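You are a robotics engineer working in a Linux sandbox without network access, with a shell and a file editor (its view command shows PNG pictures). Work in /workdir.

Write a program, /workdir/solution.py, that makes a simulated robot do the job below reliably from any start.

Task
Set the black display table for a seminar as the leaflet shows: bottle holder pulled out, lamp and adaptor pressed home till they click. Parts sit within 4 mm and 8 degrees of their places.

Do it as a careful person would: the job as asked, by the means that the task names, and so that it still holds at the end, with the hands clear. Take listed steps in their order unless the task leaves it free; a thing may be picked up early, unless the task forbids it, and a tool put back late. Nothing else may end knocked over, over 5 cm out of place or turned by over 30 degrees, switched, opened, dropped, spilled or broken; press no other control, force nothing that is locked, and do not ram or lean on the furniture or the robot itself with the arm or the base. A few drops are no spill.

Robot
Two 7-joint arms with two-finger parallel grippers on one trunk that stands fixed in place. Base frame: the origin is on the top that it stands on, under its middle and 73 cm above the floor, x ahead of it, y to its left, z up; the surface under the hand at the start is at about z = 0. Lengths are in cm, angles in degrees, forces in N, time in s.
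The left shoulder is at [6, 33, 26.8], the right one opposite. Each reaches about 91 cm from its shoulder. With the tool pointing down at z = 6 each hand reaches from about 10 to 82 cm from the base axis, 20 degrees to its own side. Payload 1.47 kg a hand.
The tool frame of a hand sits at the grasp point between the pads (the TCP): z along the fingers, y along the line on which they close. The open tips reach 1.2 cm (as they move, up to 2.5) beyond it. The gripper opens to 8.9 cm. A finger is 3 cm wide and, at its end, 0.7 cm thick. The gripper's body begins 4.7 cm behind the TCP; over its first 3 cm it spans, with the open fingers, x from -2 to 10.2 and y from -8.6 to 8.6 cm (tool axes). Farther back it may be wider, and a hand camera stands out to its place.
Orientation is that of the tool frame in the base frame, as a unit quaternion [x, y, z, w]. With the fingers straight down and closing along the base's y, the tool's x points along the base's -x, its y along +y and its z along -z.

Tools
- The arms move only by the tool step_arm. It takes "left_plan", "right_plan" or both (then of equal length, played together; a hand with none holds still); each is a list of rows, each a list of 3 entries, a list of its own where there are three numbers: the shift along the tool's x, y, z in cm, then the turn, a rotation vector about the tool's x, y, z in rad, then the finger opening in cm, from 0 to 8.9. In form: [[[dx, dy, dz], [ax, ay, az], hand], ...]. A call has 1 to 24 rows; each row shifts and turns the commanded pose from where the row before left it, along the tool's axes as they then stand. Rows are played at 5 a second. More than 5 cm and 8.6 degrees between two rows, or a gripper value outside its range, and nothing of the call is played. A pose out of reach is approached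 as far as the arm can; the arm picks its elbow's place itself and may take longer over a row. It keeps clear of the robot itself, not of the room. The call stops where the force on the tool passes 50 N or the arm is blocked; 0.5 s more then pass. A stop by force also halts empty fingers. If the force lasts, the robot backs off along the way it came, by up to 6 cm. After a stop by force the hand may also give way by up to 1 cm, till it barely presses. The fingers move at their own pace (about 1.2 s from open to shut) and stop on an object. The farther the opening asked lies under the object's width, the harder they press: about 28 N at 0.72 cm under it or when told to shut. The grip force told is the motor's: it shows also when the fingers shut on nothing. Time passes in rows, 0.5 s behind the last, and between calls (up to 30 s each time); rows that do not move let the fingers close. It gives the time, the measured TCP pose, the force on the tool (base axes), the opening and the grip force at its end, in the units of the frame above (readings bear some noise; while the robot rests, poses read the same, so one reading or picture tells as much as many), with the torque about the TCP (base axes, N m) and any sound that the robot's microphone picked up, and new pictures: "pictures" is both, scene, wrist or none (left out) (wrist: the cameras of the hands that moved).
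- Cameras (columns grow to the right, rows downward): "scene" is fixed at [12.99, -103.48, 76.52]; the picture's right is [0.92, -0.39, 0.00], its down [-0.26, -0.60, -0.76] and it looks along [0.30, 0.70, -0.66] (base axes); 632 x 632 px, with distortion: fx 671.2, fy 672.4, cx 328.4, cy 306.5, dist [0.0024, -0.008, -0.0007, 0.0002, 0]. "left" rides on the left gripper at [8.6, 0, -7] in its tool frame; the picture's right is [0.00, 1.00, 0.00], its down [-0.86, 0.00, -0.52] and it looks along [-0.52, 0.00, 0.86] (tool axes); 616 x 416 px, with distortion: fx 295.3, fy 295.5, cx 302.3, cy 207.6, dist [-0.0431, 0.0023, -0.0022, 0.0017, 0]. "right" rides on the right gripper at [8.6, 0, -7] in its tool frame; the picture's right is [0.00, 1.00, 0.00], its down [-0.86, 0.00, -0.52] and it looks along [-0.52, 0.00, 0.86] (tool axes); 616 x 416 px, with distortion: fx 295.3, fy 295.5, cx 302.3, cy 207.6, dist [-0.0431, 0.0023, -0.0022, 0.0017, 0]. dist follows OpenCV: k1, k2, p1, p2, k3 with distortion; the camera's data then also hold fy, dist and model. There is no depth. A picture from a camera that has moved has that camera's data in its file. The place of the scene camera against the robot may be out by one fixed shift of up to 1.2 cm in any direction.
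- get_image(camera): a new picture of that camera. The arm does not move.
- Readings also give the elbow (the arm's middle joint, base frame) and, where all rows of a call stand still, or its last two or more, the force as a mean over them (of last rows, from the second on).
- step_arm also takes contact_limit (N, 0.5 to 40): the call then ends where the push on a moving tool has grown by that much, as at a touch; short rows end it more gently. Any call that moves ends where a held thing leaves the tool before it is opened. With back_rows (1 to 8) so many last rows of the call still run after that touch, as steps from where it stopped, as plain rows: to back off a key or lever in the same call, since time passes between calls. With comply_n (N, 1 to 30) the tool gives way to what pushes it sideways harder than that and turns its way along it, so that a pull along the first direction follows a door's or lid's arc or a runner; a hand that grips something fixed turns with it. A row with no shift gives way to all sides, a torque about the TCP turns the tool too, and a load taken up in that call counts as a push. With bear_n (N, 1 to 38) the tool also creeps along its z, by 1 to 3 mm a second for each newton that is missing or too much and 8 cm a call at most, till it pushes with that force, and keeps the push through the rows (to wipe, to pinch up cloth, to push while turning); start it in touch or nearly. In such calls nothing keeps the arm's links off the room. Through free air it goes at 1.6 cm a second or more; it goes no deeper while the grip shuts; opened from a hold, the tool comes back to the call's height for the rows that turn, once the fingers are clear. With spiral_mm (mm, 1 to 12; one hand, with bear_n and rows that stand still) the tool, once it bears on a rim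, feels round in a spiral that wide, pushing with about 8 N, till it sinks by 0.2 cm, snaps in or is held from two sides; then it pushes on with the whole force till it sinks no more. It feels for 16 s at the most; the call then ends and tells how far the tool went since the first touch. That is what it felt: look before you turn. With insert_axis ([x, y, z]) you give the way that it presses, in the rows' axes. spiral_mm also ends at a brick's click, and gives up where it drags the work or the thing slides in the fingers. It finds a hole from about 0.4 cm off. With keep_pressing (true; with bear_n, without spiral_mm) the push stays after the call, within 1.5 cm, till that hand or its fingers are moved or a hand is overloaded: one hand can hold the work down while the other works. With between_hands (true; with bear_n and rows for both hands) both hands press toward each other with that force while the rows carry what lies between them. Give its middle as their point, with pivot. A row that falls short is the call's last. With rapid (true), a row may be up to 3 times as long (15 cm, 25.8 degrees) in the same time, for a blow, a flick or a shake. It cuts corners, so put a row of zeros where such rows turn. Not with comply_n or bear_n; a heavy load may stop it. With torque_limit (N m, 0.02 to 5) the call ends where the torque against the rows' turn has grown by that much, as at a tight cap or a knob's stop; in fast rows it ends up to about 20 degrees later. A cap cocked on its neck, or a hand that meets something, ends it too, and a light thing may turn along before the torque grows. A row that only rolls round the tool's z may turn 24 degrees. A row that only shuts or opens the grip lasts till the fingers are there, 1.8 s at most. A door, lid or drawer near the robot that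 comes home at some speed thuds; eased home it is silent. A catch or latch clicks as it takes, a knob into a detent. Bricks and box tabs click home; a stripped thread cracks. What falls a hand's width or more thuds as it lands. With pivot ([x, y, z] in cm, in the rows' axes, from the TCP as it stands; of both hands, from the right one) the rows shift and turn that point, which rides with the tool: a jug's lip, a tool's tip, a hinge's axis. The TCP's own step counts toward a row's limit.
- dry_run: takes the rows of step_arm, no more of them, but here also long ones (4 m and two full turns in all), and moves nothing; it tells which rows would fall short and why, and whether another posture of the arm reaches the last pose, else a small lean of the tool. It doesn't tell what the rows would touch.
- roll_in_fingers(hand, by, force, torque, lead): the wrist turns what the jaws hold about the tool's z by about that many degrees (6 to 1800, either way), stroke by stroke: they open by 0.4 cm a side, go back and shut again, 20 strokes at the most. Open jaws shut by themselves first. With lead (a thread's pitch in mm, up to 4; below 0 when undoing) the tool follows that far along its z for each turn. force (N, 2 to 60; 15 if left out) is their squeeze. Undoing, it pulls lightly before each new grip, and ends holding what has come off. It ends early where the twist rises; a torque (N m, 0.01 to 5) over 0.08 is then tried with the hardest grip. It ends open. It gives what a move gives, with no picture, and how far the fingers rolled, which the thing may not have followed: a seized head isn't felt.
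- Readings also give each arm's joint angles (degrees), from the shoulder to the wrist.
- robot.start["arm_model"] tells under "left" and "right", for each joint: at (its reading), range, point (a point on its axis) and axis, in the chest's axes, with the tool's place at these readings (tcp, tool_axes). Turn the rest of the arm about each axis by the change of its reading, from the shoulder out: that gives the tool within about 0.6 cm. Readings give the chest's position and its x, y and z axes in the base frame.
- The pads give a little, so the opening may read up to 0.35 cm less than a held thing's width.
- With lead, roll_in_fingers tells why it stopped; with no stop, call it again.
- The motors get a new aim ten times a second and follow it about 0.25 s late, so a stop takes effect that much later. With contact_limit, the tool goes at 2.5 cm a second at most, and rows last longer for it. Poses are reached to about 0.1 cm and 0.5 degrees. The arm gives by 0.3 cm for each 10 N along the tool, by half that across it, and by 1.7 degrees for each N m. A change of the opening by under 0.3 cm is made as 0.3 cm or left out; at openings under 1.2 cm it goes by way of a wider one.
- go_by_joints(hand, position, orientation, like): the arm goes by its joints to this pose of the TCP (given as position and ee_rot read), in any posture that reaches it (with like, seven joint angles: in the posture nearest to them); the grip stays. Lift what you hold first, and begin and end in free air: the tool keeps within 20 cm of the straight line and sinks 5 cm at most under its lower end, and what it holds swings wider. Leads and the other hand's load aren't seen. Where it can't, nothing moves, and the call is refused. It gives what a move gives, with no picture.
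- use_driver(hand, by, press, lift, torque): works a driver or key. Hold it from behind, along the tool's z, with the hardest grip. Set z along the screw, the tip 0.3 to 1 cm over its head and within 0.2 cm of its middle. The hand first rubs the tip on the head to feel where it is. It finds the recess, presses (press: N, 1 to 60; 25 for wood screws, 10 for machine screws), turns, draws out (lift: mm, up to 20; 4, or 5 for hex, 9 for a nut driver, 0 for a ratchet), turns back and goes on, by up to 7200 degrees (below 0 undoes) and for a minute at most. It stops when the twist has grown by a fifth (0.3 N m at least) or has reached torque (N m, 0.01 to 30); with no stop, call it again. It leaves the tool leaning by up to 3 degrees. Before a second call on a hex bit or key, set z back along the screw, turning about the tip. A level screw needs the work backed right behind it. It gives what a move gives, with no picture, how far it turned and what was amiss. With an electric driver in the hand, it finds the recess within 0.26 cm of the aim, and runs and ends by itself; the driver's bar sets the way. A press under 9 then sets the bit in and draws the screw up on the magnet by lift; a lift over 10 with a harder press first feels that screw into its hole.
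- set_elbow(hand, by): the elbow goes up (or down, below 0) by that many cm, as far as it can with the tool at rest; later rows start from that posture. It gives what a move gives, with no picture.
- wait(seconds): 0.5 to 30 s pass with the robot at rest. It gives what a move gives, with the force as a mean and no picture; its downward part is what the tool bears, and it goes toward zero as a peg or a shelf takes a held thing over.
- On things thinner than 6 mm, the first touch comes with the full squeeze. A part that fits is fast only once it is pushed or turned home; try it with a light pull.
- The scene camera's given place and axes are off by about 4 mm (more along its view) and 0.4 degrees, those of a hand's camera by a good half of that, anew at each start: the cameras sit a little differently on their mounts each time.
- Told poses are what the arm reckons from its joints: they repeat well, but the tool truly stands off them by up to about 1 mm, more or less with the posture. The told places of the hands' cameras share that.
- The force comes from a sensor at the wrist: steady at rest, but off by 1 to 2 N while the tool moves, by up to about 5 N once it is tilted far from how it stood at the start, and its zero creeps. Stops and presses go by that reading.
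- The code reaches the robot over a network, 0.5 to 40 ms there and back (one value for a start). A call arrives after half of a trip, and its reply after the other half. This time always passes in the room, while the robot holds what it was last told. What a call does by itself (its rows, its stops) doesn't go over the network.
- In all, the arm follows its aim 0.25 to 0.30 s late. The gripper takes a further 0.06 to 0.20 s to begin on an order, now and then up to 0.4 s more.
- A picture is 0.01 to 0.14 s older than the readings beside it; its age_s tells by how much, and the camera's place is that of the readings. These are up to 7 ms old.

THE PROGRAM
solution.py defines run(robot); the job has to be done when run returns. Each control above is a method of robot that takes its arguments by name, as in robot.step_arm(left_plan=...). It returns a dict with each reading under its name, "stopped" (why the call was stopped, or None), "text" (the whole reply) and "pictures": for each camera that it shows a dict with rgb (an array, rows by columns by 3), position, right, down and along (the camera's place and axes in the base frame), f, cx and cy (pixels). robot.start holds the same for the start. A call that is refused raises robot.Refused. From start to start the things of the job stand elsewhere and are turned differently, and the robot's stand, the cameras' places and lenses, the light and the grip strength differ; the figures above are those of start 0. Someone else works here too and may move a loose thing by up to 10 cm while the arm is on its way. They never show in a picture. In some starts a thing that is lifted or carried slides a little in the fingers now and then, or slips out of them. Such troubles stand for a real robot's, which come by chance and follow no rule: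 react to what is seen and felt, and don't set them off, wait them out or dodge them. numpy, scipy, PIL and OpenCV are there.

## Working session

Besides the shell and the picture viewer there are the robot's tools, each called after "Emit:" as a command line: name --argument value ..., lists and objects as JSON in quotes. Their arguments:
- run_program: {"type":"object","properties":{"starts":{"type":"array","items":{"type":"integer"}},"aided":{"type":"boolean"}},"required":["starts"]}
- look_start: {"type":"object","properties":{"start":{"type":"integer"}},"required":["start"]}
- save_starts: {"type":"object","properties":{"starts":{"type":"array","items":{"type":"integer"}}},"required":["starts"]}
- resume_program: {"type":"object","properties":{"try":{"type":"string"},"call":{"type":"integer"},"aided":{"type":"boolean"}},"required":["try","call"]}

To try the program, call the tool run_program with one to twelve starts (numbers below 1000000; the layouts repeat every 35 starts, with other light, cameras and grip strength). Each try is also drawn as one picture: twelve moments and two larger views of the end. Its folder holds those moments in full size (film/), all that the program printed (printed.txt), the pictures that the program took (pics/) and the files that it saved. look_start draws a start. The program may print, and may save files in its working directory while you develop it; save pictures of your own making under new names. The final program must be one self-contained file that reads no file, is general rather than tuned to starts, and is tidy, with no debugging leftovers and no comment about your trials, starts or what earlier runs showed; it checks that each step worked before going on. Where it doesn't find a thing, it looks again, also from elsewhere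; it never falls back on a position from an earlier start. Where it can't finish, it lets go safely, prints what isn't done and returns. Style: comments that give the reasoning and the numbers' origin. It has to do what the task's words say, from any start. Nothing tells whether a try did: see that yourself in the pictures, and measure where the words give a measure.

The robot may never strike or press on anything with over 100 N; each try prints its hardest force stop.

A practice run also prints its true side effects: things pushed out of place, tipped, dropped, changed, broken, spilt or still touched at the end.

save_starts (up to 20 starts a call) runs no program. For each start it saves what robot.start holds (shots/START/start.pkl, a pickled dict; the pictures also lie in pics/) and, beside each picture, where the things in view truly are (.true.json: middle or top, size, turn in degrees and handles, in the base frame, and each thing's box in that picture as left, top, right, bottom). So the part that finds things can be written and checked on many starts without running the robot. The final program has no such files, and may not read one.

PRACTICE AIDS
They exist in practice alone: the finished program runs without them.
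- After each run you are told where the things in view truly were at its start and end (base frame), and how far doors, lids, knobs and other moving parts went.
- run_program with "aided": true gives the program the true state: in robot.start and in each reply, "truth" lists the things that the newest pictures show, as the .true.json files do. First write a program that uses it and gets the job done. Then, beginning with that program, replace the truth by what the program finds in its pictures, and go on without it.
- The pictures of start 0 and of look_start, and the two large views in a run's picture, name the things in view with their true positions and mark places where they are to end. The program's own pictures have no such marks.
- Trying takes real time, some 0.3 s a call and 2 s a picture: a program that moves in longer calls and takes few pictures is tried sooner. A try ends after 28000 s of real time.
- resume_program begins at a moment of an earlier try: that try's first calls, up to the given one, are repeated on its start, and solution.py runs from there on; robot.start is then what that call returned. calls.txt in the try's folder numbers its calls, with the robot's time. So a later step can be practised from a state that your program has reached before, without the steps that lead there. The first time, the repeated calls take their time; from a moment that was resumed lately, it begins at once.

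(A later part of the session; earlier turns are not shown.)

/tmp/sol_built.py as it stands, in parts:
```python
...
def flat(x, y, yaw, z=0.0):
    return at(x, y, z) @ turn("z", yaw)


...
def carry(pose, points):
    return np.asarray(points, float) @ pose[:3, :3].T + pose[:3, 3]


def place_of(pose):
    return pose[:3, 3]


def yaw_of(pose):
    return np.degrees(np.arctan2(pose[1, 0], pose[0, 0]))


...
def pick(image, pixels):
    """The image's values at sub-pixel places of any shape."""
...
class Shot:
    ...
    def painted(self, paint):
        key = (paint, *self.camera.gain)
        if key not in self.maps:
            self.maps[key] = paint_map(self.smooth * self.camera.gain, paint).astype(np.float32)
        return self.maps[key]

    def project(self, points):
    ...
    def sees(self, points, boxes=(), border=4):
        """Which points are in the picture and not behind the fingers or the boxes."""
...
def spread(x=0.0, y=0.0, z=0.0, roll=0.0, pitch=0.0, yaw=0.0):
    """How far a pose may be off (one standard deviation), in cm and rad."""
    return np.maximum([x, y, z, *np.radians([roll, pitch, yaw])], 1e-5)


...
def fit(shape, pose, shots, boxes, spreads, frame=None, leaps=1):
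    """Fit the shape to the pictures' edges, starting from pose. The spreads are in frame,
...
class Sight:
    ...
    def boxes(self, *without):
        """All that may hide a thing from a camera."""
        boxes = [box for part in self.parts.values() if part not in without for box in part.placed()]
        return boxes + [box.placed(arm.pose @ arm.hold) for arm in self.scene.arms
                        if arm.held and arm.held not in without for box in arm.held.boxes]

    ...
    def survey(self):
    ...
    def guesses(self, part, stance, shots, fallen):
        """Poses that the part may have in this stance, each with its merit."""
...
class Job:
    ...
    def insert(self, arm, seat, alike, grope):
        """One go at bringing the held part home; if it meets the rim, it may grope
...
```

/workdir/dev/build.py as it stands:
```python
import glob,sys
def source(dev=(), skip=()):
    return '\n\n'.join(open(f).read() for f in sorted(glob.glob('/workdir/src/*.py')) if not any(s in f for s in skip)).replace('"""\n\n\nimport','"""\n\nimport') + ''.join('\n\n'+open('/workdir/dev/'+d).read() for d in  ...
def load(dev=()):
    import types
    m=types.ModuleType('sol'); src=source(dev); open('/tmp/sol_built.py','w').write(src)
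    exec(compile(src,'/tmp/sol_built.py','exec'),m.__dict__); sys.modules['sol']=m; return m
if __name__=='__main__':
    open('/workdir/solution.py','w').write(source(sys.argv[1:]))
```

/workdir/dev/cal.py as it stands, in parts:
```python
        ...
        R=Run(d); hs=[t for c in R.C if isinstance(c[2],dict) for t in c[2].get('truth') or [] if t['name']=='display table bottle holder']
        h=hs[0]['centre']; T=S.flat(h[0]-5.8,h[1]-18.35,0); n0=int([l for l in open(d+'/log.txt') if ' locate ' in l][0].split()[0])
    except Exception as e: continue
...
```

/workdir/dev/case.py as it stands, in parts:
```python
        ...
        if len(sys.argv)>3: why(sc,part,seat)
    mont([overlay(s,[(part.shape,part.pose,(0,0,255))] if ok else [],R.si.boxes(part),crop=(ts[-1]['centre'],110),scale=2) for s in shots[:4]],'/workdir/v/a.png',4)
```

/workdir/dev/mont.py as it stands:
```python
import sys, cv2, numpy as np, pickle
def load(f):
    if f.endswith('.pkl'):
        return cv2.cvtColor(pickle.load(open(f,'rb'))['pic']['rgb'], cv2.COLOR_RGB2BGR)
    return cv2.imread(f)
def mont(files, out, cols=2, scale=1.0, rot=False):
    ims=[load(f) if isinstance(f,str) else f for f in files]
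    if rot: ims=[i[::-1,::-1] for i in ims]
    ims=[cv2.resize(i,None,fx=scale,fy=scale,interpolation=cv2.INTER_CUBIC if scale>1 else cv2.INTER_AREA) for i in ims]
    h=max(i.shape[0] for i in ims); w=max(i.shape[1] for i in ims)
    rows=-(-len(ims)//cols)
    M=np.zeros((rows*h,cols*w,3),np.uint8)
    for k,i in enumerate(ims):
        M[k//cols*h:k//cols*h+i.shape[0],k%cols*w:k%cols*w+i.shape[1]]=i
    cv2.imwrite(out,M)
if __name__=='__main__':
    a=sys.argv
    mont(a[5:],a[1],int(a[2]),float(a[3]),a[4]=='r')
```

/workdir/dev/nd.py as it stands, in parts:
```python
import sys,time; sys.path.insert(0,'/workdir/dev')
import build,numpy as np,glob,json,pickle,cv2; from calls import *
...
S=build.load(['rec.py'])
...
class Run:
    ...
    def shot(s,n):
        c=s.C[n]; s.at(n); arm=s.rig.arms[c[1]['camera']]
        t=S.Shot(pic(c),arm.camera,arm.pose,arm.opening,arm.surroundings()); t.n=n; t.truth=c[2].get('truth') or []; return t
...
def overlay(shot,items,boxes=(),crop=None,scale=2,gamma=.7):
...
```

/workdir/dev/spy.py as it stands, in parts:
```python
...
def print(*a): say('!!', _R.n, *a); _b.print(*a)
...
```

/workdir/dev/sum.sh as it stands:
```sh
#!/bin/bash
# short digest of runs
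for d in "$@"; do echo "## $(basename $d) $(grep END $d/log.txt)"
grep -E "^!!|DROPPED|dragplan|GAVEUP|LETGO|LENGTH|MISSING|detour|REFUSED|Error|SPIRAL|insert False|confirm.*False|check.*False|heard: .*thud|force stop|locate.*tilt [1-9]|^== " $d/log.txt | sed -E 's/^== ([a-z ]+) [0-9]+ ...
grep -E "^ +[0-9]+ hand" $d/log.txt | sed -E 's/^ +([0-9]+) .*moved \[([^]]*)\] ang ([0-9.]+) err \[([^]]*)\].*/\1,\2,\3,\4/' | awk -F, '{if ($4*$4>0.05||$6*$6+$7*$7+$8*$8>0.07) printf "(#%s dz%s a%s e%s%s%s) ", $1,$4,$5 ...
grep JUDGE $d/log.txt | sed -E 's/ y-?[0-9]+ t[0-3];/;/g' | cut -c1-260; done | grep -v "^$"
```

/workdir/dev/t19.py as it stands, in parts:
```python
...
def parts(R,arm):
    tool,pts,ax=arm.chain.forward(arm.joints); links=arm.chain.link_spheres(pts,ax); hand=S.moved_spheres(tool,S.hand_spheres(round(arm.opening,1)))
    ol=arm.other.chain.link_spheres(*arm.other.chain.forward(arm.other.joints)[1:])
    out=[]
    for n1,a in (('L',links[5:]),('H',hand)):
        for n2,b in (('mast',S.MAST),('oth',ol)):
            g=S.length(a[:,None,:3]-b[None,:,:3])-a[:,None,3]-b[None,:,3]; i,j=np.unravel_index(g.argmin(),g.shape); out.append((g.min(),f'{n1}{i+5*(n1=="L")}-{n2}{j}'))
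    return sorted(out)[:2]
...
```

Emit:
run_program --starts '[325,328,332,333,335,336,342,347,315,316,317,318]' --aided true

```text
start 325: the program ran to its end; ended at 818 s after 554 calls; force stops 0; side effects: none; picture: runs/027_start325/film.png
truly, at the start (base frame, cm): small bottle middle [25.2, 35.0, 8.3], turned -2.0 degrees; display tablet middle [34.9, -30.6, 8.1], turned -7.0 degrees; phone middle [34.3, -35.3, 8.2], turned -7.0 degrees; board marker middle [32.2, 34.3, 7.1], turned -90.0 degrees; board marker middle [32.2, 28.3, 7.1], turned -90.0 degrees; pen block middle [9.9, 12.5, 2.2], turned -6.0 degrees; lamp post middle [41.4, 28.1, 9.7], turned -90.0 degrees; lamp head middle [23.2, -19.2, 1.0], turned -28.0 degrees; mains adaptor middle [26.5, 19.2, 3.0], turned -56.0 degrees; leaflet middle [55.7, 0.4, 20.0], turned -84.0 degrees; display table bottle holder middle [35.5, 16.4, 5.0], slid to 0.0 (shut 0.0, open 8.6); adaptor rest middle [23.9, -7.6, 1.3], turned -90.0 degrees; marker board middle [36.9, 31.1, 1.8], turned -90.0 degrees; model table middle [27.1, 48.5, 2.7], turned -90.0 degrees; device block middle [34.6, -33.1, 1.5], turned -97.0 degrees; model table rest middle [27.4, 53.2, 1.4], turned -90.0 degrees
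truly, at the end (base frame, cm): small bottle middle [25.6, 16.4, 9.5], turned -121.0 degrees; display tablet middle [28.9, -3.5, 11.2], turned 90.0 degrees; phone middle [29.1, -20.6, 11.5], turned 90.0 degrees; board marker middle [39.5, 6.6, 11.4], turned -3.0 degrees; board marker middle [39.5, 3.4, 11.4], turned 1.0 degrees; pen block middle [39.5, 5.0, 6.9], turned -90.0 degrees; lamp post middle [39.6, -24.3, 12.7], turned -90.0 degrees; lamp head middle [39.7, -18.7, 20.8], turned -91.0 degrees; mains adaptor middle [40.1, -12.0, 8.3], turned -90.0 degrees
truly, parts that move: display table bottle holder slides from 0 (shut) to 86 (open) mm: 0 at the start, 0 to 86 on the way, 86 at the end
Trouble: the phone slipped out of the fingers

start 328: the program ran to its end; ended at 741 s after 501 calls; force stops 0; side effects: none; picture: runs/027_start328/film.png
truly, at the start (base frame, cm): small bottle middle [22.0, 14.5, 8.3], turned 96.0 degrees; display tablet middle [39.6, -33.6, 8.1], turned -15.0 degrees; phone middle [38.4, -38.2, 8.2], turned -15.0 degrees; board marker middle [42.2, 40.2, 7.1], turned -73.0 degrees; board marker middle [44.0, 34.5, 7.1], turned -73.0 degrees; pen block middle [23.3, 1.0, 2.2], turned -135.0 degrees; lamp post middle [52.8, 37.0, 9.7], turned -73.0 degrees; lamp head middle [23.5, -19.5, 1.0], turned 63.0 degrees; mains adaptor middle [12.9, -14.4, 3.0], turned 118.0 degrees; display table bottle holder middle [35.5, 16.4, 5.0], slid to 0.0 (shut 0.0, open 8.6); leaflet middle [55.7, 0.0, 20.0], turned -89.0 degrees; marker board middle [47.7, 38.5, 1.8], turned -73.0 degrees; model table middle [27.1, 48.5, 2.7], turned -90.0 degrees; adaptor rest middle [23.9, -7.6, 1.3], turned -90.0 degrees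; model table rest middle [27.4, 53.2, 1.4], turned -90.0 degrees; model star base middle [44.1, 56.9, 2.2], turned -90.0 degrees
truly, at the end (base frame, cm): small bottle middle [25.4, 16.5, 9.5], turned -70.0 degrees; display tablet middle [28.9, -3.3, 11.2], turned 90.0 degrees; phone middle [29.1, -20.3, 11.5], turned 90.0 degrees; board marker middle [39.6, 6.6, 11.4], turned 137.0 degrees; board marker middle [39.6, 3.3, 11.4], turned 29.0 degrees; pen block middle [39.6, 5.0, 6.9], turned 90.0 degrees; lamp post middle [39.6, -24.3, 12.7], turned -90.0 degrees; lamp head middle [39.6, -18.7, 20.9], turned -90.0 degrees; mains adaptor middle [40.1, -12.1, 8.3], turned 90.0 degrees
truly, parts that move: display table bottle holder slides from 0 (shut) to 86 (open) mm: 0 at the start, 0 to 86 on the way, 86 at the end

start 332: the program ran to its end; ended at 844 s after 538 calls; force stops 0; side effects: none; picture: runs/027_start332/film.png
truly, at the start (base frame, cm): small bottle middle [11.4, 8.2, 8.3], turned 45.0 degrees; display tablet middle [31.1, -34.6, 8.1], turned -7.0 degrees; phone middle [30.6, -39.3, 8.2], turned -7.0 degrees; board marker middle [30.3, 36.5, 7.1], turned -77.0 degrees; board marker middle [31.7, 30.6, 7.1], turned -77.0 degrees; pen block middle [3.6, -12.9, 2.2], turned -152.0 degrees; lamp post middle [40.7, 32.5, 9.7], turned -77.0 degrees; lamp head middle [15.7, -21.5, 1.0], turned -58.0 degrees; mains adaptor middle [12.8, 22.1, 3.0], turned 177.0 degrees; leaflet middle [46.8, -3.6, 20.0], turned -95.0 degrees; marker board middle [35.6, 34.4, 1.8], turned -77.0 degrees; model star base middle [34.2, 56.9, 2.2], turned -90.0 degrees; display table bottle holder middle [25.5, 16.4, 5.0], slid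 to 0.0 (shut 0.0, open 8.6); leaflet middle [53.5, 80.4, 13.3], turned -90.0 degrees
truly, at the end (base frame, cm): small bottle middle [15.6, 16.2, 9.5], turned 7.0 degrees; display tablet middle [18.9, -3.7, 11.2], turned 90.0 degrees; phone middle [19.1, -20.6, 11.5], turned 90.0 degrees; board marker middle [29.7, 6.5, 11.4], turned 114.0 degrees; board marker middle [29.6, 3.2, 11.4], turned 42.0 degrees; pen block middle [29.6, 4.9, 6.9], turned -90.0 degrees; lamp post middle [29.6, -24.3, 12.7], turned -90.0 degrees; lamp head middle [29.6, -18.7, 20.8], turned -90.0 degrees; mains adaptor middle [30.1, -12.0, 8.3], turned 90.0 degrees
truly, parts that move: display table bottle holder slides from 0 (shut) to 86 (open) mm: 0 at the start, 0 to 86 on the way, 86 at the end
solution.py:2410: RuntimeWarning: invalid value encountered in arccos
  _wrap(Job, 'close_in', None, lambda s, plan, part: say('  plan', part.name, plan.arm.hand, plan.cost, 'width', plan.grip.width, 'tilt', np.degrees(np.arccos(-(part.pose @ plan.grip.tool)[2, 2]))))

start 333: the program ran to its end; ended at 417 s after 230 calls; force stops 0; side effects: none; picture: runs/027_start333/film.png
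truly, at the start (base frame, cm): small bottle middle [9.9, 3.0, 8.3], turned -22.0 degrees; display tablet middle [32.2, -54.8, 8.1], turned -7.0 degrees; phone middle [31.7, -59.5, 8.2], turned -7.0 degrees; board marker middle [39.7, 22.9, 7.1], turned -101.0 degrees; board marker middle [38.6, 17.0, 7.1], turned -101.0 degrees; pen block middle [19.2, -36.1, 2.2], turned 124.0 degrees; lamp post middle [47.6, 15.1, 9.7], turned -101.0 degrees; lamp head middle [18.1, -47.8, 1.0], turned 3.0 degrees; mains adaptor middle [11.9, -8.2, 3.0], turned 71.0 degrees; leaflet middle [55.7, -19.1, 20.0], turned -84.0 degrees; display table bottle holder middle [35.5, -3.6, 5.0], slid to 0.0 (shut 0.0, open 8.6); marker board middle [43.7, 18.9, 1.8], turned -101.0 degrees; adaptor rest middle [23.9, -27.6, 1.3], turned -90.0 degrees; device block middle [31.9, -57.2, 1.5], turned -97.0 degrees; model table middle [27.2, 28.5, 2.7], turned -90.0 degrees; model star base middle [44.1, 36.9, 2.2], turned -90.0 degrees
truly, at the end (base frame, cm): small bottle middle [9.9, 3.0, 8.3], turned -22.0 degrees; display tablet middle [32.2, -54.8, 8.1], turned -7.0 degrees; phone middle [31.7, -59.5, 8.2], turned -7.0 degrees; board marker middle [39.7, 22.9, 7.1], turned -101.0 degrees; board marker middle [43.7, -11.4, 7.4], turned 5.0 degrees; pen block middle [39.7, -15.1, 6.9], turned 90.0 degrees; lamp post middle [47.6, 15.0, 9.7], turned -101.0 degrees; lamp head middle [18.1, -47.8, 1.0], turned 3.0 degrees; mains adaptor middle [11.9, -8.2, 3.0], turned 71.0 degrees
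truly, parts that move: display table bottle holder slides from 0 (shut) to 86 (open) mm: 0 at the start, 0 to 0 on the way, 0 at the end
Trouble: the pen block is no longer where it was
Trouble: the left arm did not arrive: stopped (left hand): the held thing left the tool; the commanded pose is now the measured one
Trouble: no hand gets at the first marker
Trouble: no hand gets at the first marker
Trouble: no hand gets at the first marker
Trouble: no hand gets at the first marker
Trouble: no hand gets at the first marker
Trouble: no hand gets at the first marker
Not done: put the first marker in its place
Not done: put the second marker in its place
Not done: put the adaptor in its place
Not done: put the lamp post in its place
Not done: put the lamp head in its place
Not done: pull the bottle holder out
Not done: put the bottle in its place
Not done: put the tablet in its place
Not done: put the phone in its place

start 335: the program ran to its end; ended at 697 s after 469 calls; force stops 0; side effects: none; picture: runs/027_start335/film.png
truly, at the start (base frame, cm): small bottle middle [21.2, 15.7, 8.3], turned 19.0 degrees; display tablet middle [38.4, -49.6, 8.1], turned 10.0 degrees; phone middle [39.3, -54.3, 8.2], turned 10.0 degrees; board marker middle [38.1, 18.8, 7.1], turned -65.0 degrees; board marker middle [40.6, 13.4, 7.1], turned -65.0 degrees; pen block middle [18.4, 5.4, 2.2], turned -103.0 degrees; lamp post middle [49.1, 17.1, 9.7], turned -65.0 degrees; lamp head middle [7.2, -23.5, 1.0], turned -4.0 degrees; mains adaptor middle [23.3, -46.0, 3.0], turned 110.0 degrees; leaflet middle [50.7, -14.8, 20.0], turned -89.0 degrees; display table bottle holder middle [30.5, 1.4, 5.0], slid to 0.0 (shut 0.0, open 8.6); adaptor rest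 middle [18.9, -22.6, 1.3], turned -90.0 degrees; marker board middle [43.7, 17.9, 1.8], turned -65.0 degrees; device block middle [38.9, -52.0, 1.5], turned -80.0 degrees
truly, at the end (base frame, cm): small bottle middle [20.6, 1.3, 9.5], turned 1.0 degrees; display tablet middle [23.9, -18.5, 11.2], turned 90.0 degrees; phone middle [24.1, -35.4, 11.5], turned 90.0 degrees; board marker middle [34.6, -8.5, 11.4], turned -156.0 degrees; board marker middle [34.6, -11.8, 11.4], turned 24.0 degrees; pen block middle [34.6, -10.1, 6.9], turned 90.0 degrees; lamp post middle [34.6, -39.3, 12.7], turned 0.0 degrees; lamp head middle [34.6, -33.7, 21.0], turned -89.0 degrees; mains adaptor middle [35.1, -27.0, 8.3], turned -90.0 degrees
truly, parts that move: display table bottle holder slides from 0 (shut) to 86 (open) mm: 0 at the start, 0 to 86 on the way, 85.9 at the end

start 336: the program ran to its end; ended at 755 s after 505 calls; force stops 0; side effects: none; picture: runs/027_start336/film.png
truly, at the start (base frame, cm): small bottle middle [13.6, 11.8, 8.3], turned 77.0 degrees; display tablet middle [37.6, -47.2, 8.1], turned -5.0 degrees; phone middle [37.2, -51.9, 8.2], turned -5.0 degrees; board marker middle [40.1, 19.8, 7.1], turned -83.0 degrees; board marker middle [40.9, 13.9, 7.1], turned -83.0 degrees; pen block middle [24.5, 12.8, 2.2], turned 104.0 degrees; lamp post middle [50.0, 14.9, 9.7], turned -83.0 degrees; lamp head middle [16.5, -34.8, 1.0], turned 96.0 degrees; mains adaptor middle [21.1, -12.1, 3.0], turned 145.0 degrees; leaflet middle [51.9, -13.2, 20.0], turned -90.0 degrees; display table bottle holder middle [30.5, 1.4, 5.0], slid to 0.0 (shut 0.0, open 8.6); marker board middle [45.2, 17.3, 1.8], turned -83.0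 degrees; model table middle [22.2, 33.5, 2.7], turned -90.0 degrees; adaptor rest middle [18.9, -22.6, 1.3], turned -90.0 degrees; device block middle [37.4, -49.6, 1.5], turned -95.0 degrees; model star base middle [39.1, 41.9, 2.2], turned -90.0 degrees
truly, at the end (base frame, cm): display tablet middle [23.9, -18.4, 11.2], turned 90.0 degrees; phone middle [24.1, -35.3, 11.5], turned 90.0 degrees; board marker middle [34.5, -8.5, 11.4], turned -171.0 degrees; board marker middle [34.6, -11.8, 11.4], turned 9.0 degrees; pen block middle [34.6, -10.1, 6.9], turned 90.0 degrees; lamp post middle [34.6, -39.3, 12.7], turned 90.0 degrees; lamp head middle [34.7, -33.7, 20.9], turned -90.0 degrees; mains adaptor middle [35.1, -27.2, 8.3], turned 90.0 degrees
truly, parts that move: display table bottle holder slides from 0 (shut) to 86 (open) mm: 0 at the start, 0 to 86 on the way, 85.9 at the end

start 342: the program ran to its end; ended at 879 s after 568 calls; force stops 0; side effects: none; picture: runs/027_start342/film.png
truly, at the start (base frame, cm): small bottle middle [19.6, 17.6, 8.3], turned 168.0 degrees; display tablet middle [28.8, -38.6, 8.1], turned 15.0 degrees; phone middle [30.0, -43.1, 8.2], turned 15.0 degrees; board marker middle [36.7, 31.0, 7.1], turned -55.0 degrees; board marker middle [40.1, 26.1, 7.1], turned -55.0 degrees; pen block middle [21.6, -5.1, 2.2], turned 160.0 degrees; lamp post middle [47.7, 31.2, 9.7], turned -55.0 degrees; lamp head middle [18.6, -21.9, 1.0], turned -159.0 degrees; leaflet middle [52.2, -6.3, 20.0], turned -86.0 degrees; display table bottle holder middle [30.5, 11.4, 5.0], slid to 0.0 (shut 0.0, open 8.6); marker board middle [42.3, 31.1, 1.8], turned -55.0 degrees; adaptor rest middle [18.9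, -12.6, 1.3], turned -90.0 degrees; model table middle [22.1, 43.5, 2.7], turned -90.0 degrees; device block middle [29.5, -40.9, 1.5], turned -75.0 degrees; model star base middle [39.1, 51.9, 2.2], turned -90.0 degrees; model table rest middle [22.4, 48.2, 1.4], turned -90.0 degrees
truly, at the end (base frame, cm): small bottle middle [20.5, 11.4, 9.5], turned 114.0 degrees; display tablet middle [23.9, -8.5, 11.2], turned 90.0 degrees; phone middle [24.1, -25.5, 11.5], turned 90.0 degrees; board marker middle [34.6, 1.6, 11.4], turned -180.0 degrees; board marker middle [34.7, -1.7, 11.4], turned 39.0 degrees; pen block middle [34.6, 0.0, 6.9], turned -90.0 degrees; lamp post middle [34.6, -29.3, 12.7], turned 0.0 degrees; lamp head middle [34.5, -23.7, 21.0], turned -89.0 degrees; mains adaptor middle [35.1, -17.2, 8.3], turned 90.0 degrees
truly, parts that move: display table bottle holder slides from 0 (shut) to 86 (open) mm: 0 at the start, 0 to 86 on the way, 86 at the end
Trouble: the pen block slipped out of the fingers
Trouble: the bottle did not stay where it was put

start 347: the program ran to its end; ended at 2744 s after 1072 calls; force stops 0; side effects: none; picture: runs/027_start347/film.png
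truly, at the start (base frame, cm): small bottle middle [11.7, -8.8, 8.3], turned 30.0 degrees; display tablet middle [32.0, -62.6, 8.1], turned 9.0 degrees; phone middle [32.7, -67.3, 8.2], turned 9.0 degrees; board marker middle [43.6, 5.6, 7.1], turned -105.0 degrees; board marker middle [42.0, -0.2, 7.1], turned -105.0 degrees; pen block middle [25.3, -51.2, 2.2], turned 78.0 degrees; lamp post middle [50.8, -2.8, 9.7], turned -105.0 degrees; lamp head middle [11.0, -52.3, 1.0], turned 122.0 degrees; mains adaptor middle [24.7, -24.5, 1.5], turned -148.0 degrees; grey castor wheel middle [18.3, -81.8, 0.9], turned -90.0 degrees; display table bottle holder middle [35.5, -13.6, 5.0], slid to 0.0 (shut 0.0, open 8.6); grey castor wheel middle [18.3, -90.2, 0.9], turned -90.0 degrees; castor stem middle [18.3, -97.5, 2.8], turned -90.0 degrees; device block middle [32.4, -65.0, 1.5], turned -81.0 degrees; marker board middle [47.3, 1.3, 1.8], turned -105.0 degrees; castor body middle [32.4, -87.3, 2.8], turned -90.0 degrees
truly, at the end (base frame, cm): small bottle middle [11.7, -8.8, 8.3], turned 30.0 degrees; display tablet middle [32.0, -62.6, 8.1], turned 9.0 degrees; phone middle [32.7, -67.3, 8.2], turned 9.0 degrees; board marker middle [43.6, 5.6, 7.1], turned -105.0 degrees; board marker middle [42.0, -0.2, 7.1], turned -105.0 degrees; pen block middle [25.3, -51.2, 2.2], turned 78.0 degrees; lamp post middle [50.8, -2.8, 9.7], turned -105.0 degrees; lamp head middle [11.0, -52.3, 1.0], turned 122.0 degrees; mains adaptor middle [24.7, -24.5, 1.5], turned -148.0 degrees
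truly, parts that move: display table bottle holder slides from 0 (shut) to 86 (open) mm: 0 at the start, 0 to 0 on the way, 0 at the end
Trouble: the tablet is not to be seen
Trouble: the tablet is not to be seen
Trouble: the tablet is not to be seen
Trouble: the tablet is not to be seen
Trouble: the tablet is not to be seen
Trouble: the tablet is not to be seen
Trouble: the tablet is not to be seen
Not done: put the pen block in its place
Not done: put the first marker in its place
Not done: put the second marker in its place
Not done: put the adaptor in its place
Not done: put the lamp post in its place
Not done: put the lamp head in its place
Not done: pull the bottle holder out
Not done: put the bottle in its place
Not done: put the tablet in its place
Not done: put the phone in its place

start 315: the program ran to its end; ended at 704 s after 469 calls; force stops 0; side effects: none; picture: runs/027_start315/film.png
truly, at the start (base frame, cm): display tablet middle [33.5, -64.8, 8.1], turned -9.0 degrees; phone middle [32.7, -69.5, 8.2], turned -9.0 degrees; board marker middle [42.6, 11.6, 7.1], turned -121.0 degrees; board marker middle [39.5, 6.4, 7.1], turned -121.0 degrees; pen block middle [19.1, -29.5, 2.2], turned 16.0 degrees; lamp post middle [47.3, 1.5, 9.7], turned -121.0 degrees; lamp head middle [22.0, -52.3, 1.0], turned -131.0 degrees; mains adaptor middle [22.2, -9.9, 3.0], turned 152.0 degrees; display table bottle holder middle [35.5, -13.6, 5.0], slid to 0.0 (shut 0.0, open 8.6); marker board middle [45.0, 6.4, 1.8], turned -121.0 degrees; leaflet middle [55.1, -34.3, 20.0], turned -82.0 degrees; grey castor wheel middle [18.3, -81.8, 0.9], turned -90.0 degrees; model table middle [27.2, 18.4, 2.7], turned -90.0 degrees; grey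 castor wheel middle [18.3, -90.2, 0.9], turned -90.0 degrees; castor stem middle [18.3, -97.5, 2.8], turned -90.0 degrees; device block middle [33.1, -67.2, 1.5], turned -99.0 degrees
truly, at the end (base frame, cm): small bottle middle [25.5, -13.6, 9.5], turned 169.0 degrees; display tablet middle [28.9, -33.4, 11.2], turned 90.0 degrees; phone middle [29.1, -50.4, 11.5], turned 90.0 degrees; board marker middle [39.6, -23.6, 11.4], turned 152.0 degrees; board marker middle [39.5, -26.8, 11.4], turned -29.0 degrees; pen block middle [39.6, -25.1, 6.9], turned 90.0 degrees; lamp post middle [39.6, -54.3, 12.7], turned 0.0 degrees; lamp head middle [39.8, -48.7, 20.9], turned -92.0 degrees; mains adaptor middle [40.1, -42.2, 8.3], turned 90.0 degrees
truly, parts that move: display table bottle holder slides from 0 (shut) to 86 (open) mm: 0 at the start, 0 to 86 on the way, 86 at the end

start 316: the program ran to its end; ended at 766 s after 502 calls; force stops 0; side effects: none; picture: runs/027_start316/film.png
truly, at the start (base frame, cm): small bottle middle [19.5, -12.0, 8.3], turned 79.0 degrees; display tablet middle [40.5, -55.2, 8.1], turned -7.0 degrees; phone middle [39.9, -59.9, 8.2], turned -7.0 degrees; board marker middle [47.5, 18.1, 7.1], turned -127.0 degrees; board marker middle [44.0, 13.3, 7.1], turned -127.0 degrees; pen block middle [19.0, -20.3, 2.2], turned -170.0 degrees; lamp post middle [51.2, 7.6, 9.7], turned -127.0 degrees; lamp head middle [22.0, -42.4, 1.0], turned -150.0 degrees; mains adaptor middle [17.1, -31.3, 3.0], turned -43.0 degrees; grey castor wheel middle [18.3, -71.8, 0.9], turned -90.0 degrees; castor body middle [32.4, -77.3, 2.8], turned -90.0 degrees; grey castor wheel middle [18.3, -80.2, 0.9],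 turned -90.0 degrees; marker board middle [49.4, 12.7, 1.8], turned -127.0 degrees; leaflet middle [58.0, -25.9, 20.0], turned -90.0 degrees; castor stem middle [18.3, -87.5, 2.8], turned -90.0 degrees; body rest middle [33.0, -77.2, 1.5], turned -90.0 degrees
truly, at the end (base frame, cm): small bottle middle [25.5, -3.7, 9.5], turned 38.0 degrees; display tablet middle [28.9, -23.6, 11.3], turned 90.0 degrees; phone middle [29.1, -40.5, 11.5], turned 90.0 degrees; board marker middle [39.7, -13.5, 11.4], turned -64.0 degrees; board marker middle [39.7, -16.8, 11.4], turned -37.0 degrees; pen block middle [39.6, -15.1, 6.9], turned 90.0 degrees; lamp post middle [39.6, -44.3, 12.7], turned 90.0 degrees; lamp head middle [39.6, -38.7, 20.8], turned -90.0 degrees; mains adaptor middle [40.1, -32.2, 8.3], turned 90.0 degrees
truly, parts that move: display table bottle holder slides from 0 (shut) to 86 (open) mm: 0 at the start, 0 to 86 on the way, 86 at the end
Trouble: the bottle did not stay where it was put

start 317: the program ran to its end; ended at 672 s after 465 calls; force stops 0; side effects: none; picture: runs/027_start317/film.png
truly, at the start (base frame, cm): small bottle middle [22.7, 24.9, 8.3], turned 89.0 degrees; display tablet middle [31.2, -35.5, 8.1], turned 2.0 degrees; phone middle [31.4, -40.2, 8.2], turned 2.0 degrees; board marker middle [32.1, 32.9, 7.1], turned -91.0 degrees; board marker middle [32.0, 26.9, 7.1], turned -91.0 degrees; pen block middle [26.4, 2.7, 2.2], turned 39.0 degrees; lamp post middle [41.2, 26.6, 9.7], turned -91.0 degrees; lamp head middle [21.7, -20.7, 1.0], turned 36.0 degrees; mains adaptor middle [15.1, -10.8, 3.0], turned -81.0 degrees; leaflet middle [57.5, -1.8, 20.0], turned -87.0 degrees;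 display table bottle holder middle [35.5, 16.4, 5.0], slid to 0.0 (shut 0.0, open 8.6); adaptor rest middle [23.9, -7.6, 1.3], turned -90.0 degrees; marker board middle [36.7, 29.6, 1.8], turned -91.0 degrees; device block middle [31.3, -37.9, 1.5], turned -88.0 degrees
truly, at the end (base frame, cm): small bottle middle [25.6, 16.5, 9.5], turned 89.0 degrees; display tablet middle [28.9, -3.5, 11.3], turned 90.0 degrees; phone middle [29.1, -20.4, 11.5], turned 90.0 degrees; board marker middle [39.6, 6.5, 11.4], turned -179.0 degrees; board marker middle [39.6, 3.1, 11.4], turned 5.0 degrees; pen block middle [39.6, 4.9, 6.9], turned -90.0 degrees; lamp post middle [39.6, -24.3, 12.7], turned -90.0 degrees; lamp head middle [39.6, -18.7, 20.9], turned -90.0 degrees; mains adaptor middle [40.1, -12.2, 8.3], turned -90.0 degrees
truly, parts that move: display table bottle holder slides from 0 (shut) to 86 (open) mm: 0 at the start, 0 to 86 on the way, 86 at the end

start 318: the program ran to its end; ended at 742 s after 517 calls; force stops 0; side effects: none; picture: runs/027_start318/film.png
truly, at the start (base frame, cm): small bottle middle [18.1, -9.1, 8.3], turned -73.0 degrees; display tablet middle [35.5, -62.9, 8.1], turned 5.0 degrees; phone middle [35.9, -67.6, 8.2], turned 5.0 degrees; board marker middle [33.1, 10.0, 7.1], turned -82.0 degrees; board marker middle [34.0, 4.0, 7.1], turned -82.0 degrees; pen block middle [19.3, -24.8, 2.2], turned 47.0 degrees; lamp post middle [43.2, 5.2, 9.7], turned -82.0 degrees; lamp head middle [9.6, -45.6, 1.0], turned -173.0 degrees; mains adaptor middle [21.2, -55.8, 3.0], turned 10.0 degrees; display table bottle holder middle [30.5, -13.6, 5.0], slid to 0.0 (shut 0.0, open 8.6); leaflet middle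 [50.3, -29.1, 20.0], turned -86.0 degrees; marker board middle [38.3, 7.5, 1.8], turned -82.0 degrees; grey castor wheel middle [13.3, -81.8, 0.9], turned -90.0 degrees; grey castor wheel middle [13.3, -90.2, 0.9], turned -90.0 degrees; castor stem middle [13.3, -97.5, 2.8], turned -90.0 degrees; model table middle [22.2, 18.4, 2.7], turned -90.0 degrees
truly, at the end (base frame, cm): small bottle middle [20.6, -13.4, 9.5], turned -93.0 degrees; display tablet middle [23.9, -33.4, 11.3], turned 90.0 degrees; phone middle [24.1, -50.6, 11.5], turned 90.0 degrees; board marker middle [34.6, -23.5, 11.4], turned 11.0 degrees; board marker middle [34.5, -26.8, 11.4], turned -1.0 degrees; pen block middle [34.6, -25.1, 6.9], turned -90.0 degrees; lamp post middle [34.6, -54.3, 12.7], turned 0.0 degrees; lamp head middle [34.6, -48.7, 20.9], turned -90.0 degrees; mains adaptor middle [35.1, -42.1, 8.3], turned 90.0 degrees
truly, parts that move: display table bottle holder slides from 0 (shut) to 86 (open) mm: 0 at the start, 0 to 86 on the way, 86 at the end
Trouble: the bottle did not stay where it was put
```

```bash
cd /workdir && bash dev/sum.sh runs/027_* | sed -E 's/=pen block =first marker =second marker/=bmm/; s/np.float64//'
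```

```text
## 027_start315 END 703.8 cpu 42.94
=bmm =adaptor sp =lamp post 
     264 insert False off [-0.05,-0.17,2.7]
     268 LENGTH [0.0,0.0,0.01]
sp =lamp head sp == pull 335 =bottle =tablet =phone 
(#258 dz 0.0 a0.0 e0.4 0.02 -0.1) (#261 dz 0.0 a0.0 e0.37 0.03 -0.11) (#270 dz 0.0 a0.0 e0.38 -0.02 -0.08) (#273 dz 0.0 a0.0 e0.46 0.03 -0.15) JUDGE bloc [9.9,6.9,6.9]; mark [9.9,8.4,11.4]; mark [9.8,5.2,11.4]; adap [10.4,-10.2,8.3]; post [9.9,-22.3,12.7]; head [10.1,-16.8,20.9]; bott [-4.2,18.4,9.5]; tabl [-0.8,-1.4,11.2] y90 t34; phon [-0.6,-18.4,11.5] y90 t32
## 027_start316 END 765.9 cpu 50.62
=pen block sp =first marker sp =second marker sp =adaptor REF sp =lamp post =lamp head sp == pull 288 
     detour bottle ((0.0),[9.0,-15.0,8.3])
     333 confirm bottle False 0.18/444 off 0.05 0.0 err [0.09,-1.65,0.0] yaw 0.0 tilt 0
   !! 333 Trouble: the bottle did not stay where it was put
== pull 360 =bottle =tablet =phone 
(#268 dz -0.25 a0.94 e0.14 -0.04 -0.21) (#272 dz 0.0 a0.0 e0.14 -0.08 -0.26) JUDGE bloc [9.9,6.9,6.9]; mark [10.0,8.5,11.4]; mark [10.0,5.2,11.4]; adap [10.4,-10.2,8.3]; post [9.9,-22.3,12.7]; head [9.9,-16.8,20.8]; bott [-4.2,18.3,9.5]; tabl [-0.8,-1.6,11.3] y90 t34; phon [-0.6,-18.5,11.5] y90 t32
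## 027_start317 END 671.8 cpu 47.02
=bmm sp =adaptor sp =lamp post =lamp head REF sp == pull 279 
     detour bottle ((0.2),[9.0,-9.0,8.3])
=bottle =tablet =phone 
JUDGE bloc [9.9,6.9,6.9]; mark [9.9,8.5,11.4]; mark [9.9,5.1,11.4]; adap [10.4,-10.2,8.3]; post [9.9,-22.3,12.7]; head [9.9,-16.7,20.9]; bott [-4.1,18.5,9.5]; tabl [-0.8,-1.5,11.3] y90 t34; phon [-0.6,-18.4,11.5] y90 t32
## 027_start318 END 741.6 cpu 50.15
=bmm =adaptor sp =lamp post =lamp head == pull 309 
     detour bottle ((0.0),[19.0,3.0,8.3])
     351 confirm bottle False 0.16/444 off 0.11 0.0 err [0.09,-2.29,0.0] yaw 0.0 tilt 0
   !! 351 Trouble: the bottle did not stay where it was put
== pull 363 =bottle =tablet 
     441 insert False off [0.08,0.2,0.69]
     445 LENGTH [-0.0,0.0,0.65]
=phone 
     484 insert False off [-0.01,-0.03,0.82]
     488 LENGTH [-0.0,0.0,0.86]
(#138 dz 0.33 a0.4 e-0.05 -0.02 0.04) JUDGE bloc [9.9,6.9,6.9]; mark [9.9,8.5,11.4]; mark [9.8,5.2,11.4]; adap [10.4,-10.1,8.3]; post [9.9,-22.3,12.7]; head [9.9,-16.8,20.9]; bott [-4.1,18.6,9.5]; tabl [-0.8,-1.4,11.3] y90 t34; phon [-0.6,-18.6,11.5] y90 t32
## 027_start325 END 818.5 cpu 62.81
=bmm =adaptor sp =lamp post =lamp head 
     detour lamp head ((1.7),[9.0,-15.0,1.0])
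REF sp == pull 370 =bottle =tablet =phone 
   !! 492 Trouble: the phone slipped out of the fingers
     LETGO phone True [34.34,-35.45,19.58]
=phone 
JUDGE bloc [9.8,7.0,6.9]; mark [9.8,8.6,11.4]; mark [9.8,5.4,11.4]; adap [10.4,-10.0,8.3]; post [9.9,-22.3,12.7]; head [10.0,-16.7,20.8]; bott [-4.1,18.4,9.5]; tabl [-0.8,-1.5,11.2] y90 t34; phon [-0.6,-18.6,11.5] y90 t32
## 027_start328 END 741.0 cpu 50.76
=pen block =first marker sp =second marker =adaptor sp =lamp post =lamp head 
     detour lamp head ((2.3),[9.0,-15.0,1.0])
REF == pull 317 
     detour bottle ((0.2),[9.0,-15.0,8.3])
=bottle =tablet =phone 
JUDGE bloc [9.9,7.0,6.9]; mark [9.9,8.6,11.4]; mark [9.9,5.3,11.4]; adap [10.4,-10.1,8.3]; post [9.9,-22.3,12.7]; head [9.9,-16.7,20.9]; bott [-4.3,18.5,9.5]; tabl [-0.8,-1.3,11.2] y90 t34; phon [-0.6,-18.3,11.5] y90 t32
## 027_start332 END 843.6 cpu 53.92
=pen block sp =first marker =second marker sp =adaptor =lamp post =lamp head 
     detour lamp head ((4.1),[27.7,20.0,7.7])
sp == pull 345 
     detour bottle ((0.1),[27.7,20.0,15.0])
=bottle =tablet =phone 
JUDGE bloc [9.9,6.9,6.9]; mark [10.0,8.5,11.4]; mark [9.9,5.2,11.4]; adap [10.4,-10.0,8.3]; post [9.9,-22.3,12.7]; head [9.9,-16.7,20.8]; bott [-4.1,18.2,9.5]; tabl [-0.8,-1.7,11.2] y90 t34; phon [-0.6,-18.6,11.5] y90 t32
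## 027_start333 END 416.7 cpu 82.45
=pen block 
     79 check pen block False 0.01/119 err [2.96,4.49,0.0] yaw -4.3 tilt 0
   !! 80 Trouble: the pen block is no longer where it was
=pen block =first marker 
   !! 148 Trouble: the held thing left the tool
     LETGO first marker True [42.67,-8.69,25.6]
     162 locate first marker 4 ([14.0,10.5,7.4],'up',[0.0,1.0,0.0]) err [-0.07,-0.09,-0.0] yaw 0.0 tilt 90
=first marker 
     detour first marker None
   !! 162 Trouble: no hand gets at the first marker
     174 locate first marker 4 ([14.0,10.5,7.4],'up',[0.0,1.0,0.0]) err [-0.07,-0.08,-0.0] yaw 0.0 tilt 90
=first marker 
     detour first marker None
   !! 174 Trouble: no hand gets at the first marker
     186 locate first marker 4 ([14.0,10.5,7.4],'up',[0.0,1.0,0.0]) err [-0.08,-0.09,-0.0] yaw 0.0 tilt 90
=first marker 
     detour first marker None
   !! 186 Trouble: no hand gets at the first marker
     198 locate first marker 4 ([14.0,10.5,7.4],'up',[0.0,1.0,0.0]) err [-0.06,-0.09,-0.0] yaw 0.0 tilt 90
=first marker 
     detour first marker None
   !! 198 Trouble: no hand gets at the first marker
     210 locate first marker 4 ([14.0,10.5,7.4],'up',[0.0,1.0,0.0]) err [-0.07,-0.08,-0.0] yaw 0.0 tilt 90
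=first marker 
     detour first marker None
   !! 210 Trouble: no hand gets at the first marker
     222 locate first marker 4 ([14.0,10.5,7.4],'up',[0.0,1.0,0.0]) err [-0.07,-0.09,-0.0] yaw 0.0 tilt 90
=first marker 
     detour first marker None
   !! 222 Trouble: no hand gets at the first marker
   !! 229 Not done: put the first marker in its place
   !! 229 Not done: put the second marker in its place
   !! 229 Not done: put the adaptor in its place
   !! 229 Not done: put the lamp post in its place
   !! 229 Not done: put the lamp head in its place
   !! 229 Not done: pull the bottle holder out
   !! 229 Not done: put the bottle in its place
   !! 229 Not done: put the tablet in its place
   !! 229 Not done: put the phone in its place
JUDGE bloc [10.0,6.9,6.9]; mark [10.0,44.8,7.1]; mark [14.0,10.6,7.4] y5 t90; adap [-17.8,13.8,3.0]; post [17.9,37.0,9.7]; head [-11.6,-25.8,1.0]; bott [-19.8,25.0,8.3]; tabl [2.5,-32.8,8.1]; phon [2.0,-37.6,8.2] y-7 t0
## 027_start335 END 697.3 cpu 47.43
=pen block =first marker sp =second marker =adaptor sp =lamp post =lamp head 
     detour lamp head ((5.9),[32.6,5.1,7.7])
sp == pull 345 =bottle =tablet =phone 
JUDGE bloc [9.9,6.9,6.9]; mark [9.9,8.5,11.4]; mark [9.9,5.2,11.4]; adap [10.4,-10.0,8.3]; post [9.9,-22.3,12.7]; head [9.9,-16.8,21.0]; bott [-4.1,18.3,9.5]; tabl [-0.8,-1.5,11.2] y90 t34; phon [-0.6,-18.4,11.5] y90 t32
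## 027_start336 END 754.8 cpu 49.43
=bmm =adaptor sp =lamp post 
     275 insert False off [0.07,0.06,2.77]
     279 LENGTH [-0.11,0.11,1.14]
=lamp head 
     detour lamp head ((7.9),[32.6,5.1,7.7])
sp == pull 374 =bottle sp =tablet =phone 
(#206 dz 0.26 a0.36 e0.09 0.01 0.01) (#269 dz 0.0 a0.0 e0.32 -0.07 -0.94) (#272 dz 0.88 a1.37 e0.22 0.04 -0.05) (#408 dz 0.25 a3.16 e-0.42 0.24 0.13) (#411 dz 0.0 a0.0 e-0.37 0.26 0.15) (#415 dz 0.0 a0.0 e-0.44 0.15 0.16) JUDGE bloc [9.9,6.9,6.9]; mark [9.8,8.5,11.4]; mark [9.9,5.2,11.4]; adap [10.4,-10.2,8.3]; post [9.9,-22.3,12.7]; head [10.0,-16.8,20.9]; bott [-4.2,18.5,9.5]; tabl [-0.8,-1.4,11.2] y90 t34; phon [-0.6,-18.3,11.5] y90 t32
## 027_start342 END 879.2 cpu 64.69
=pen block 
      # 100 step_arm 189.1 heard: thud
   !! 100 Trouble: the pen block slipped out of the fingers
     LETGO pen block True [20.59,-4.93,14.36]
=pen block =first marker sp =second marker =adaptor sp =lamp post =lamp head 
     detour lamp head ((5.3),[9.0,-9.0,1.0])
sp == pull 379 
     detour bottle ((0.0),[32.7,15.0,15.0])
     413 confirm bottle False 0.29/440 off 0.06 0.0 err [-0.02,-2.2,-0.0] yaw 0.0 tilt 0
   !! 413 Trouble: the bottle did not stay where it was put
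== pull 425 =bottle =tablet =phone 
(#163 dz 0.0 a0.0 e-0.25 -0.11 0.06) JUDGE bloc [9.9,7.0,6.9]; mark [9.9,8.6,11.4]; mark [10.0,5.3,11.4]; adap [10.4,-10.2,8.3]; post [9.9,-22.4,12.7]; head [9.8,-16.8,21.0]; bott [-4.2,18.4,9.5]; tabl [-0.8,-1.5,11.2] y90 t34; phon [-0.6,-18.5,11.5] y90 t32
## 027_start347 END 2743.6 cpu 2124.43
   !! 140 Trouble: the tablet is not to be seen
   !! 306 Trouble: the tablet is not to be seen
   !! 449 Trouble: the tablet is not to be seen
   !! 613 Trouble: the tablet is not to be seen
   !! 756 Trouble: the tablet is not to be seen
   !! 920 Trouble: the tablet is not to be seen
   !! 1063 Trouble: the tablet is not to be seen
   !! 1071 Not done: put the pen block in its place
   !! 1071 Not done: put the first marker in its place
   !! 1071 Not done: put the second marker in its place
   !! 1071 Not done: put the adaptor in its place
   !! 1071 Not done: put the lamp post in its place
   !! 1071 Not done: put the lamp head in its place
   !! 1071 Not done: pull the bottle holder out
   !! 1071 Not done: put the bottle in its place
   !! 1071 Not done: put the tablet in its place
   !! 1071 Not done: put the phone in its place
JUDGE bloc [-4.4,-19.2,2.2]; mark [13.9,37.6,7.1]; mark [12.3,31.8,7.1]; adap [-5.0,7.5,1.5] y-148 t90; post [21.1,29.2,9.7]; head [-18.7,-20.3,1.0]; bott [-18.0,23.2,8.3]; tabl [2.3,-30.6,8.1]; phon [3.0,-35.3,8.2] y9 t0
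```

```bash
cd /workdir && export OMP_NUM_THREADS=1 OPENBLAS_NUM_THREADS=1; grep -E "locate|!!" runs/027_start347/log.txt | head -20 | cut -c1-160; cat > /tmp/c.py <<'EOF'
import sys; sys.path.insert(0,'/workdir/dev')
from nd import *
R=Run('027_start347')
n0=int([l for l in open(R.d+'/log.txt') if ' locate ' in l][0].split()[0])
shots=[R.shot(k) for k in R.pics if k<=n0]
R.si.take=lambda *a,q=[shots[:2],shots[2:]]:q.pop(0)
R.si.search=lambda *a,**k:None
R.si.survey(); sc=R.sc; P=sc.parts['tablet']
print([ (a.camera.gain,S.place_of(a.camera.error)) for a in sc.arms], S.place_of(sc.table.pose))
T=S.flat(32.0,-62.6,9,8.1)
print('true fit',S.fit(P.shape,T,shots,R.si.boxes(P),S.spread(.3,.3,yaw=2))[1:])
for pose,m in R.si.guesses(P,P.stances[0],shots,False): print('guess',S.place_of(pose),S.yaw_of(pose),m,S.fit(P.shape,pose,shots,R.si.boxes(P),S.spread(.5,.5,yaw=5))[1:])
sel=[s for s in shots if s.sees(S.carry(T,[(0,0,6.8),(8,0,6.8),(-8,0,6.8)])).any()]
ims=[overlay(s,[],crop=((32,-62.6,10),130),scale=1.3,gamma=1) for s in sel]
def wm(s):
    raw=s.raw; s.raw=np.repeat((s.painted('white')*255).astype(np.uint8)[...,None],3,2); im=overlay(s,[],crop=((32,-62.6,10),130),scale=1.3,gamma=1); s.raw=raw; return im
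mont(ims+[wm(s) for s in sel],'/workdir/v/a.png',len(sel))
for s in sel:
    pts=S.carry(T,[(x,0,6.8) for x in range(-9,10,3)]); ok=s.sees(pts); print(s.n,np.median(S.pick(s.smooth,s.project(pts[ok]))*s.camera.gain,axis=0),S.pick(s.painted('white'),s.project(pts[ok])))
EOF
python3 /tmp/c.py
```

```text
  54 locate tablet 10 False 
  54 locate phone 10 False 
  54 locate bottle 10 ([-18.4, 22.1, 8.3], 'up', [0.0, 0.0, 1.0]) err [-0.18, 0.14, -0.0] yaw 0.0 tilt 0
  54 locate first marker 10 ([12.3, 30.9, 7.1], 'up', [0.0, -0.0, 1.0]) err [0.25, 0.17, -0.0] yaw 0.0 tilt 0
  54 locate second marker 10 ([13.9, 36.7, 7.1], 'up', [0.0, -0.0, 1.0]) err [0.26, 0.14, -0.0] yaw 0.0 tilt 0
  54 locate lamp post 10 ([21.3, 28.4, 9.7], 'up', [-0.0, 0.0, 1.0]) err [0.5, 0.22, -0.0] yaw 0.9 tilt 0
  54 locate pen block 10 False 
  54 locate lamp head 10 ([-18.7, -22.6, 1.0], 'up', [-0.0, 0.0, 1.0]) err [-0.02, -1.06, 0.0] yaw -0.5 tilt 0
  54 locate adaptor 10 False 
  75 locate tablet 14 False 
  75 locate phone 14 ([2.2, -36.8, 8.2], 'up', [0.0, -0.0, 1.0]) err [-0.93, -0.4, 0.0] yaw -2.1 tilt 0
  75 locate pen block 14 False 
  75 locate adaptor 14 False 
  97 locate tablet 18 False 
  97 locate pen block 18 False 
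  97 locate adaptor 18 False 
  118 locate tablet 22 False 
  118 locate pen block 22 False 
  118 locate adaptor 22 False 
  140 locate tablet 26 False 
[(array([1.07, 1.11, 1.2 ], dtype=float32), array([-0.12, -0.14, -0.11])), (array([1.43, 1.44, 1.5 ], dtype=float32), array([-0.87, -0.52,  0.49]))] [ 29.8  -30.86  -0.  ]
true fit (0.5528332416528378, 431)
guess [-0.68 16.32  8.1 ] 88.01060556985253 0.3703226632484582 (0.17753176887409539, 282)
guess [-0.7  13.07  8.1 ] 91.28227697222408 0.3418179333615052 (0.1567864901690037, 282)
guess [ 51.03 -33.98   8.1 ] 91.28227697222408 0.33585451740811445 (0.3604723582558556, 201)
guess [ 51.23 -43.23   8.1 ] 91.28227697222408 0.3251275665003887 (0.39520719925326014, 189)
20 [132.27 115.29  85.04] [0. 0. 0. 0. 0. 0. 0.]
24 [175.61 171.82 164.93] [1.   1.   0.99 1.   0.98 0.9  1.  ]
27 [194.53 178.92 142.77] [1.   0.   0.   0.12 0.  ]
30 [121.99 109.17  78.18] [0.]
33 [128.   114.69  81.08] [0. 0. 0.]
```

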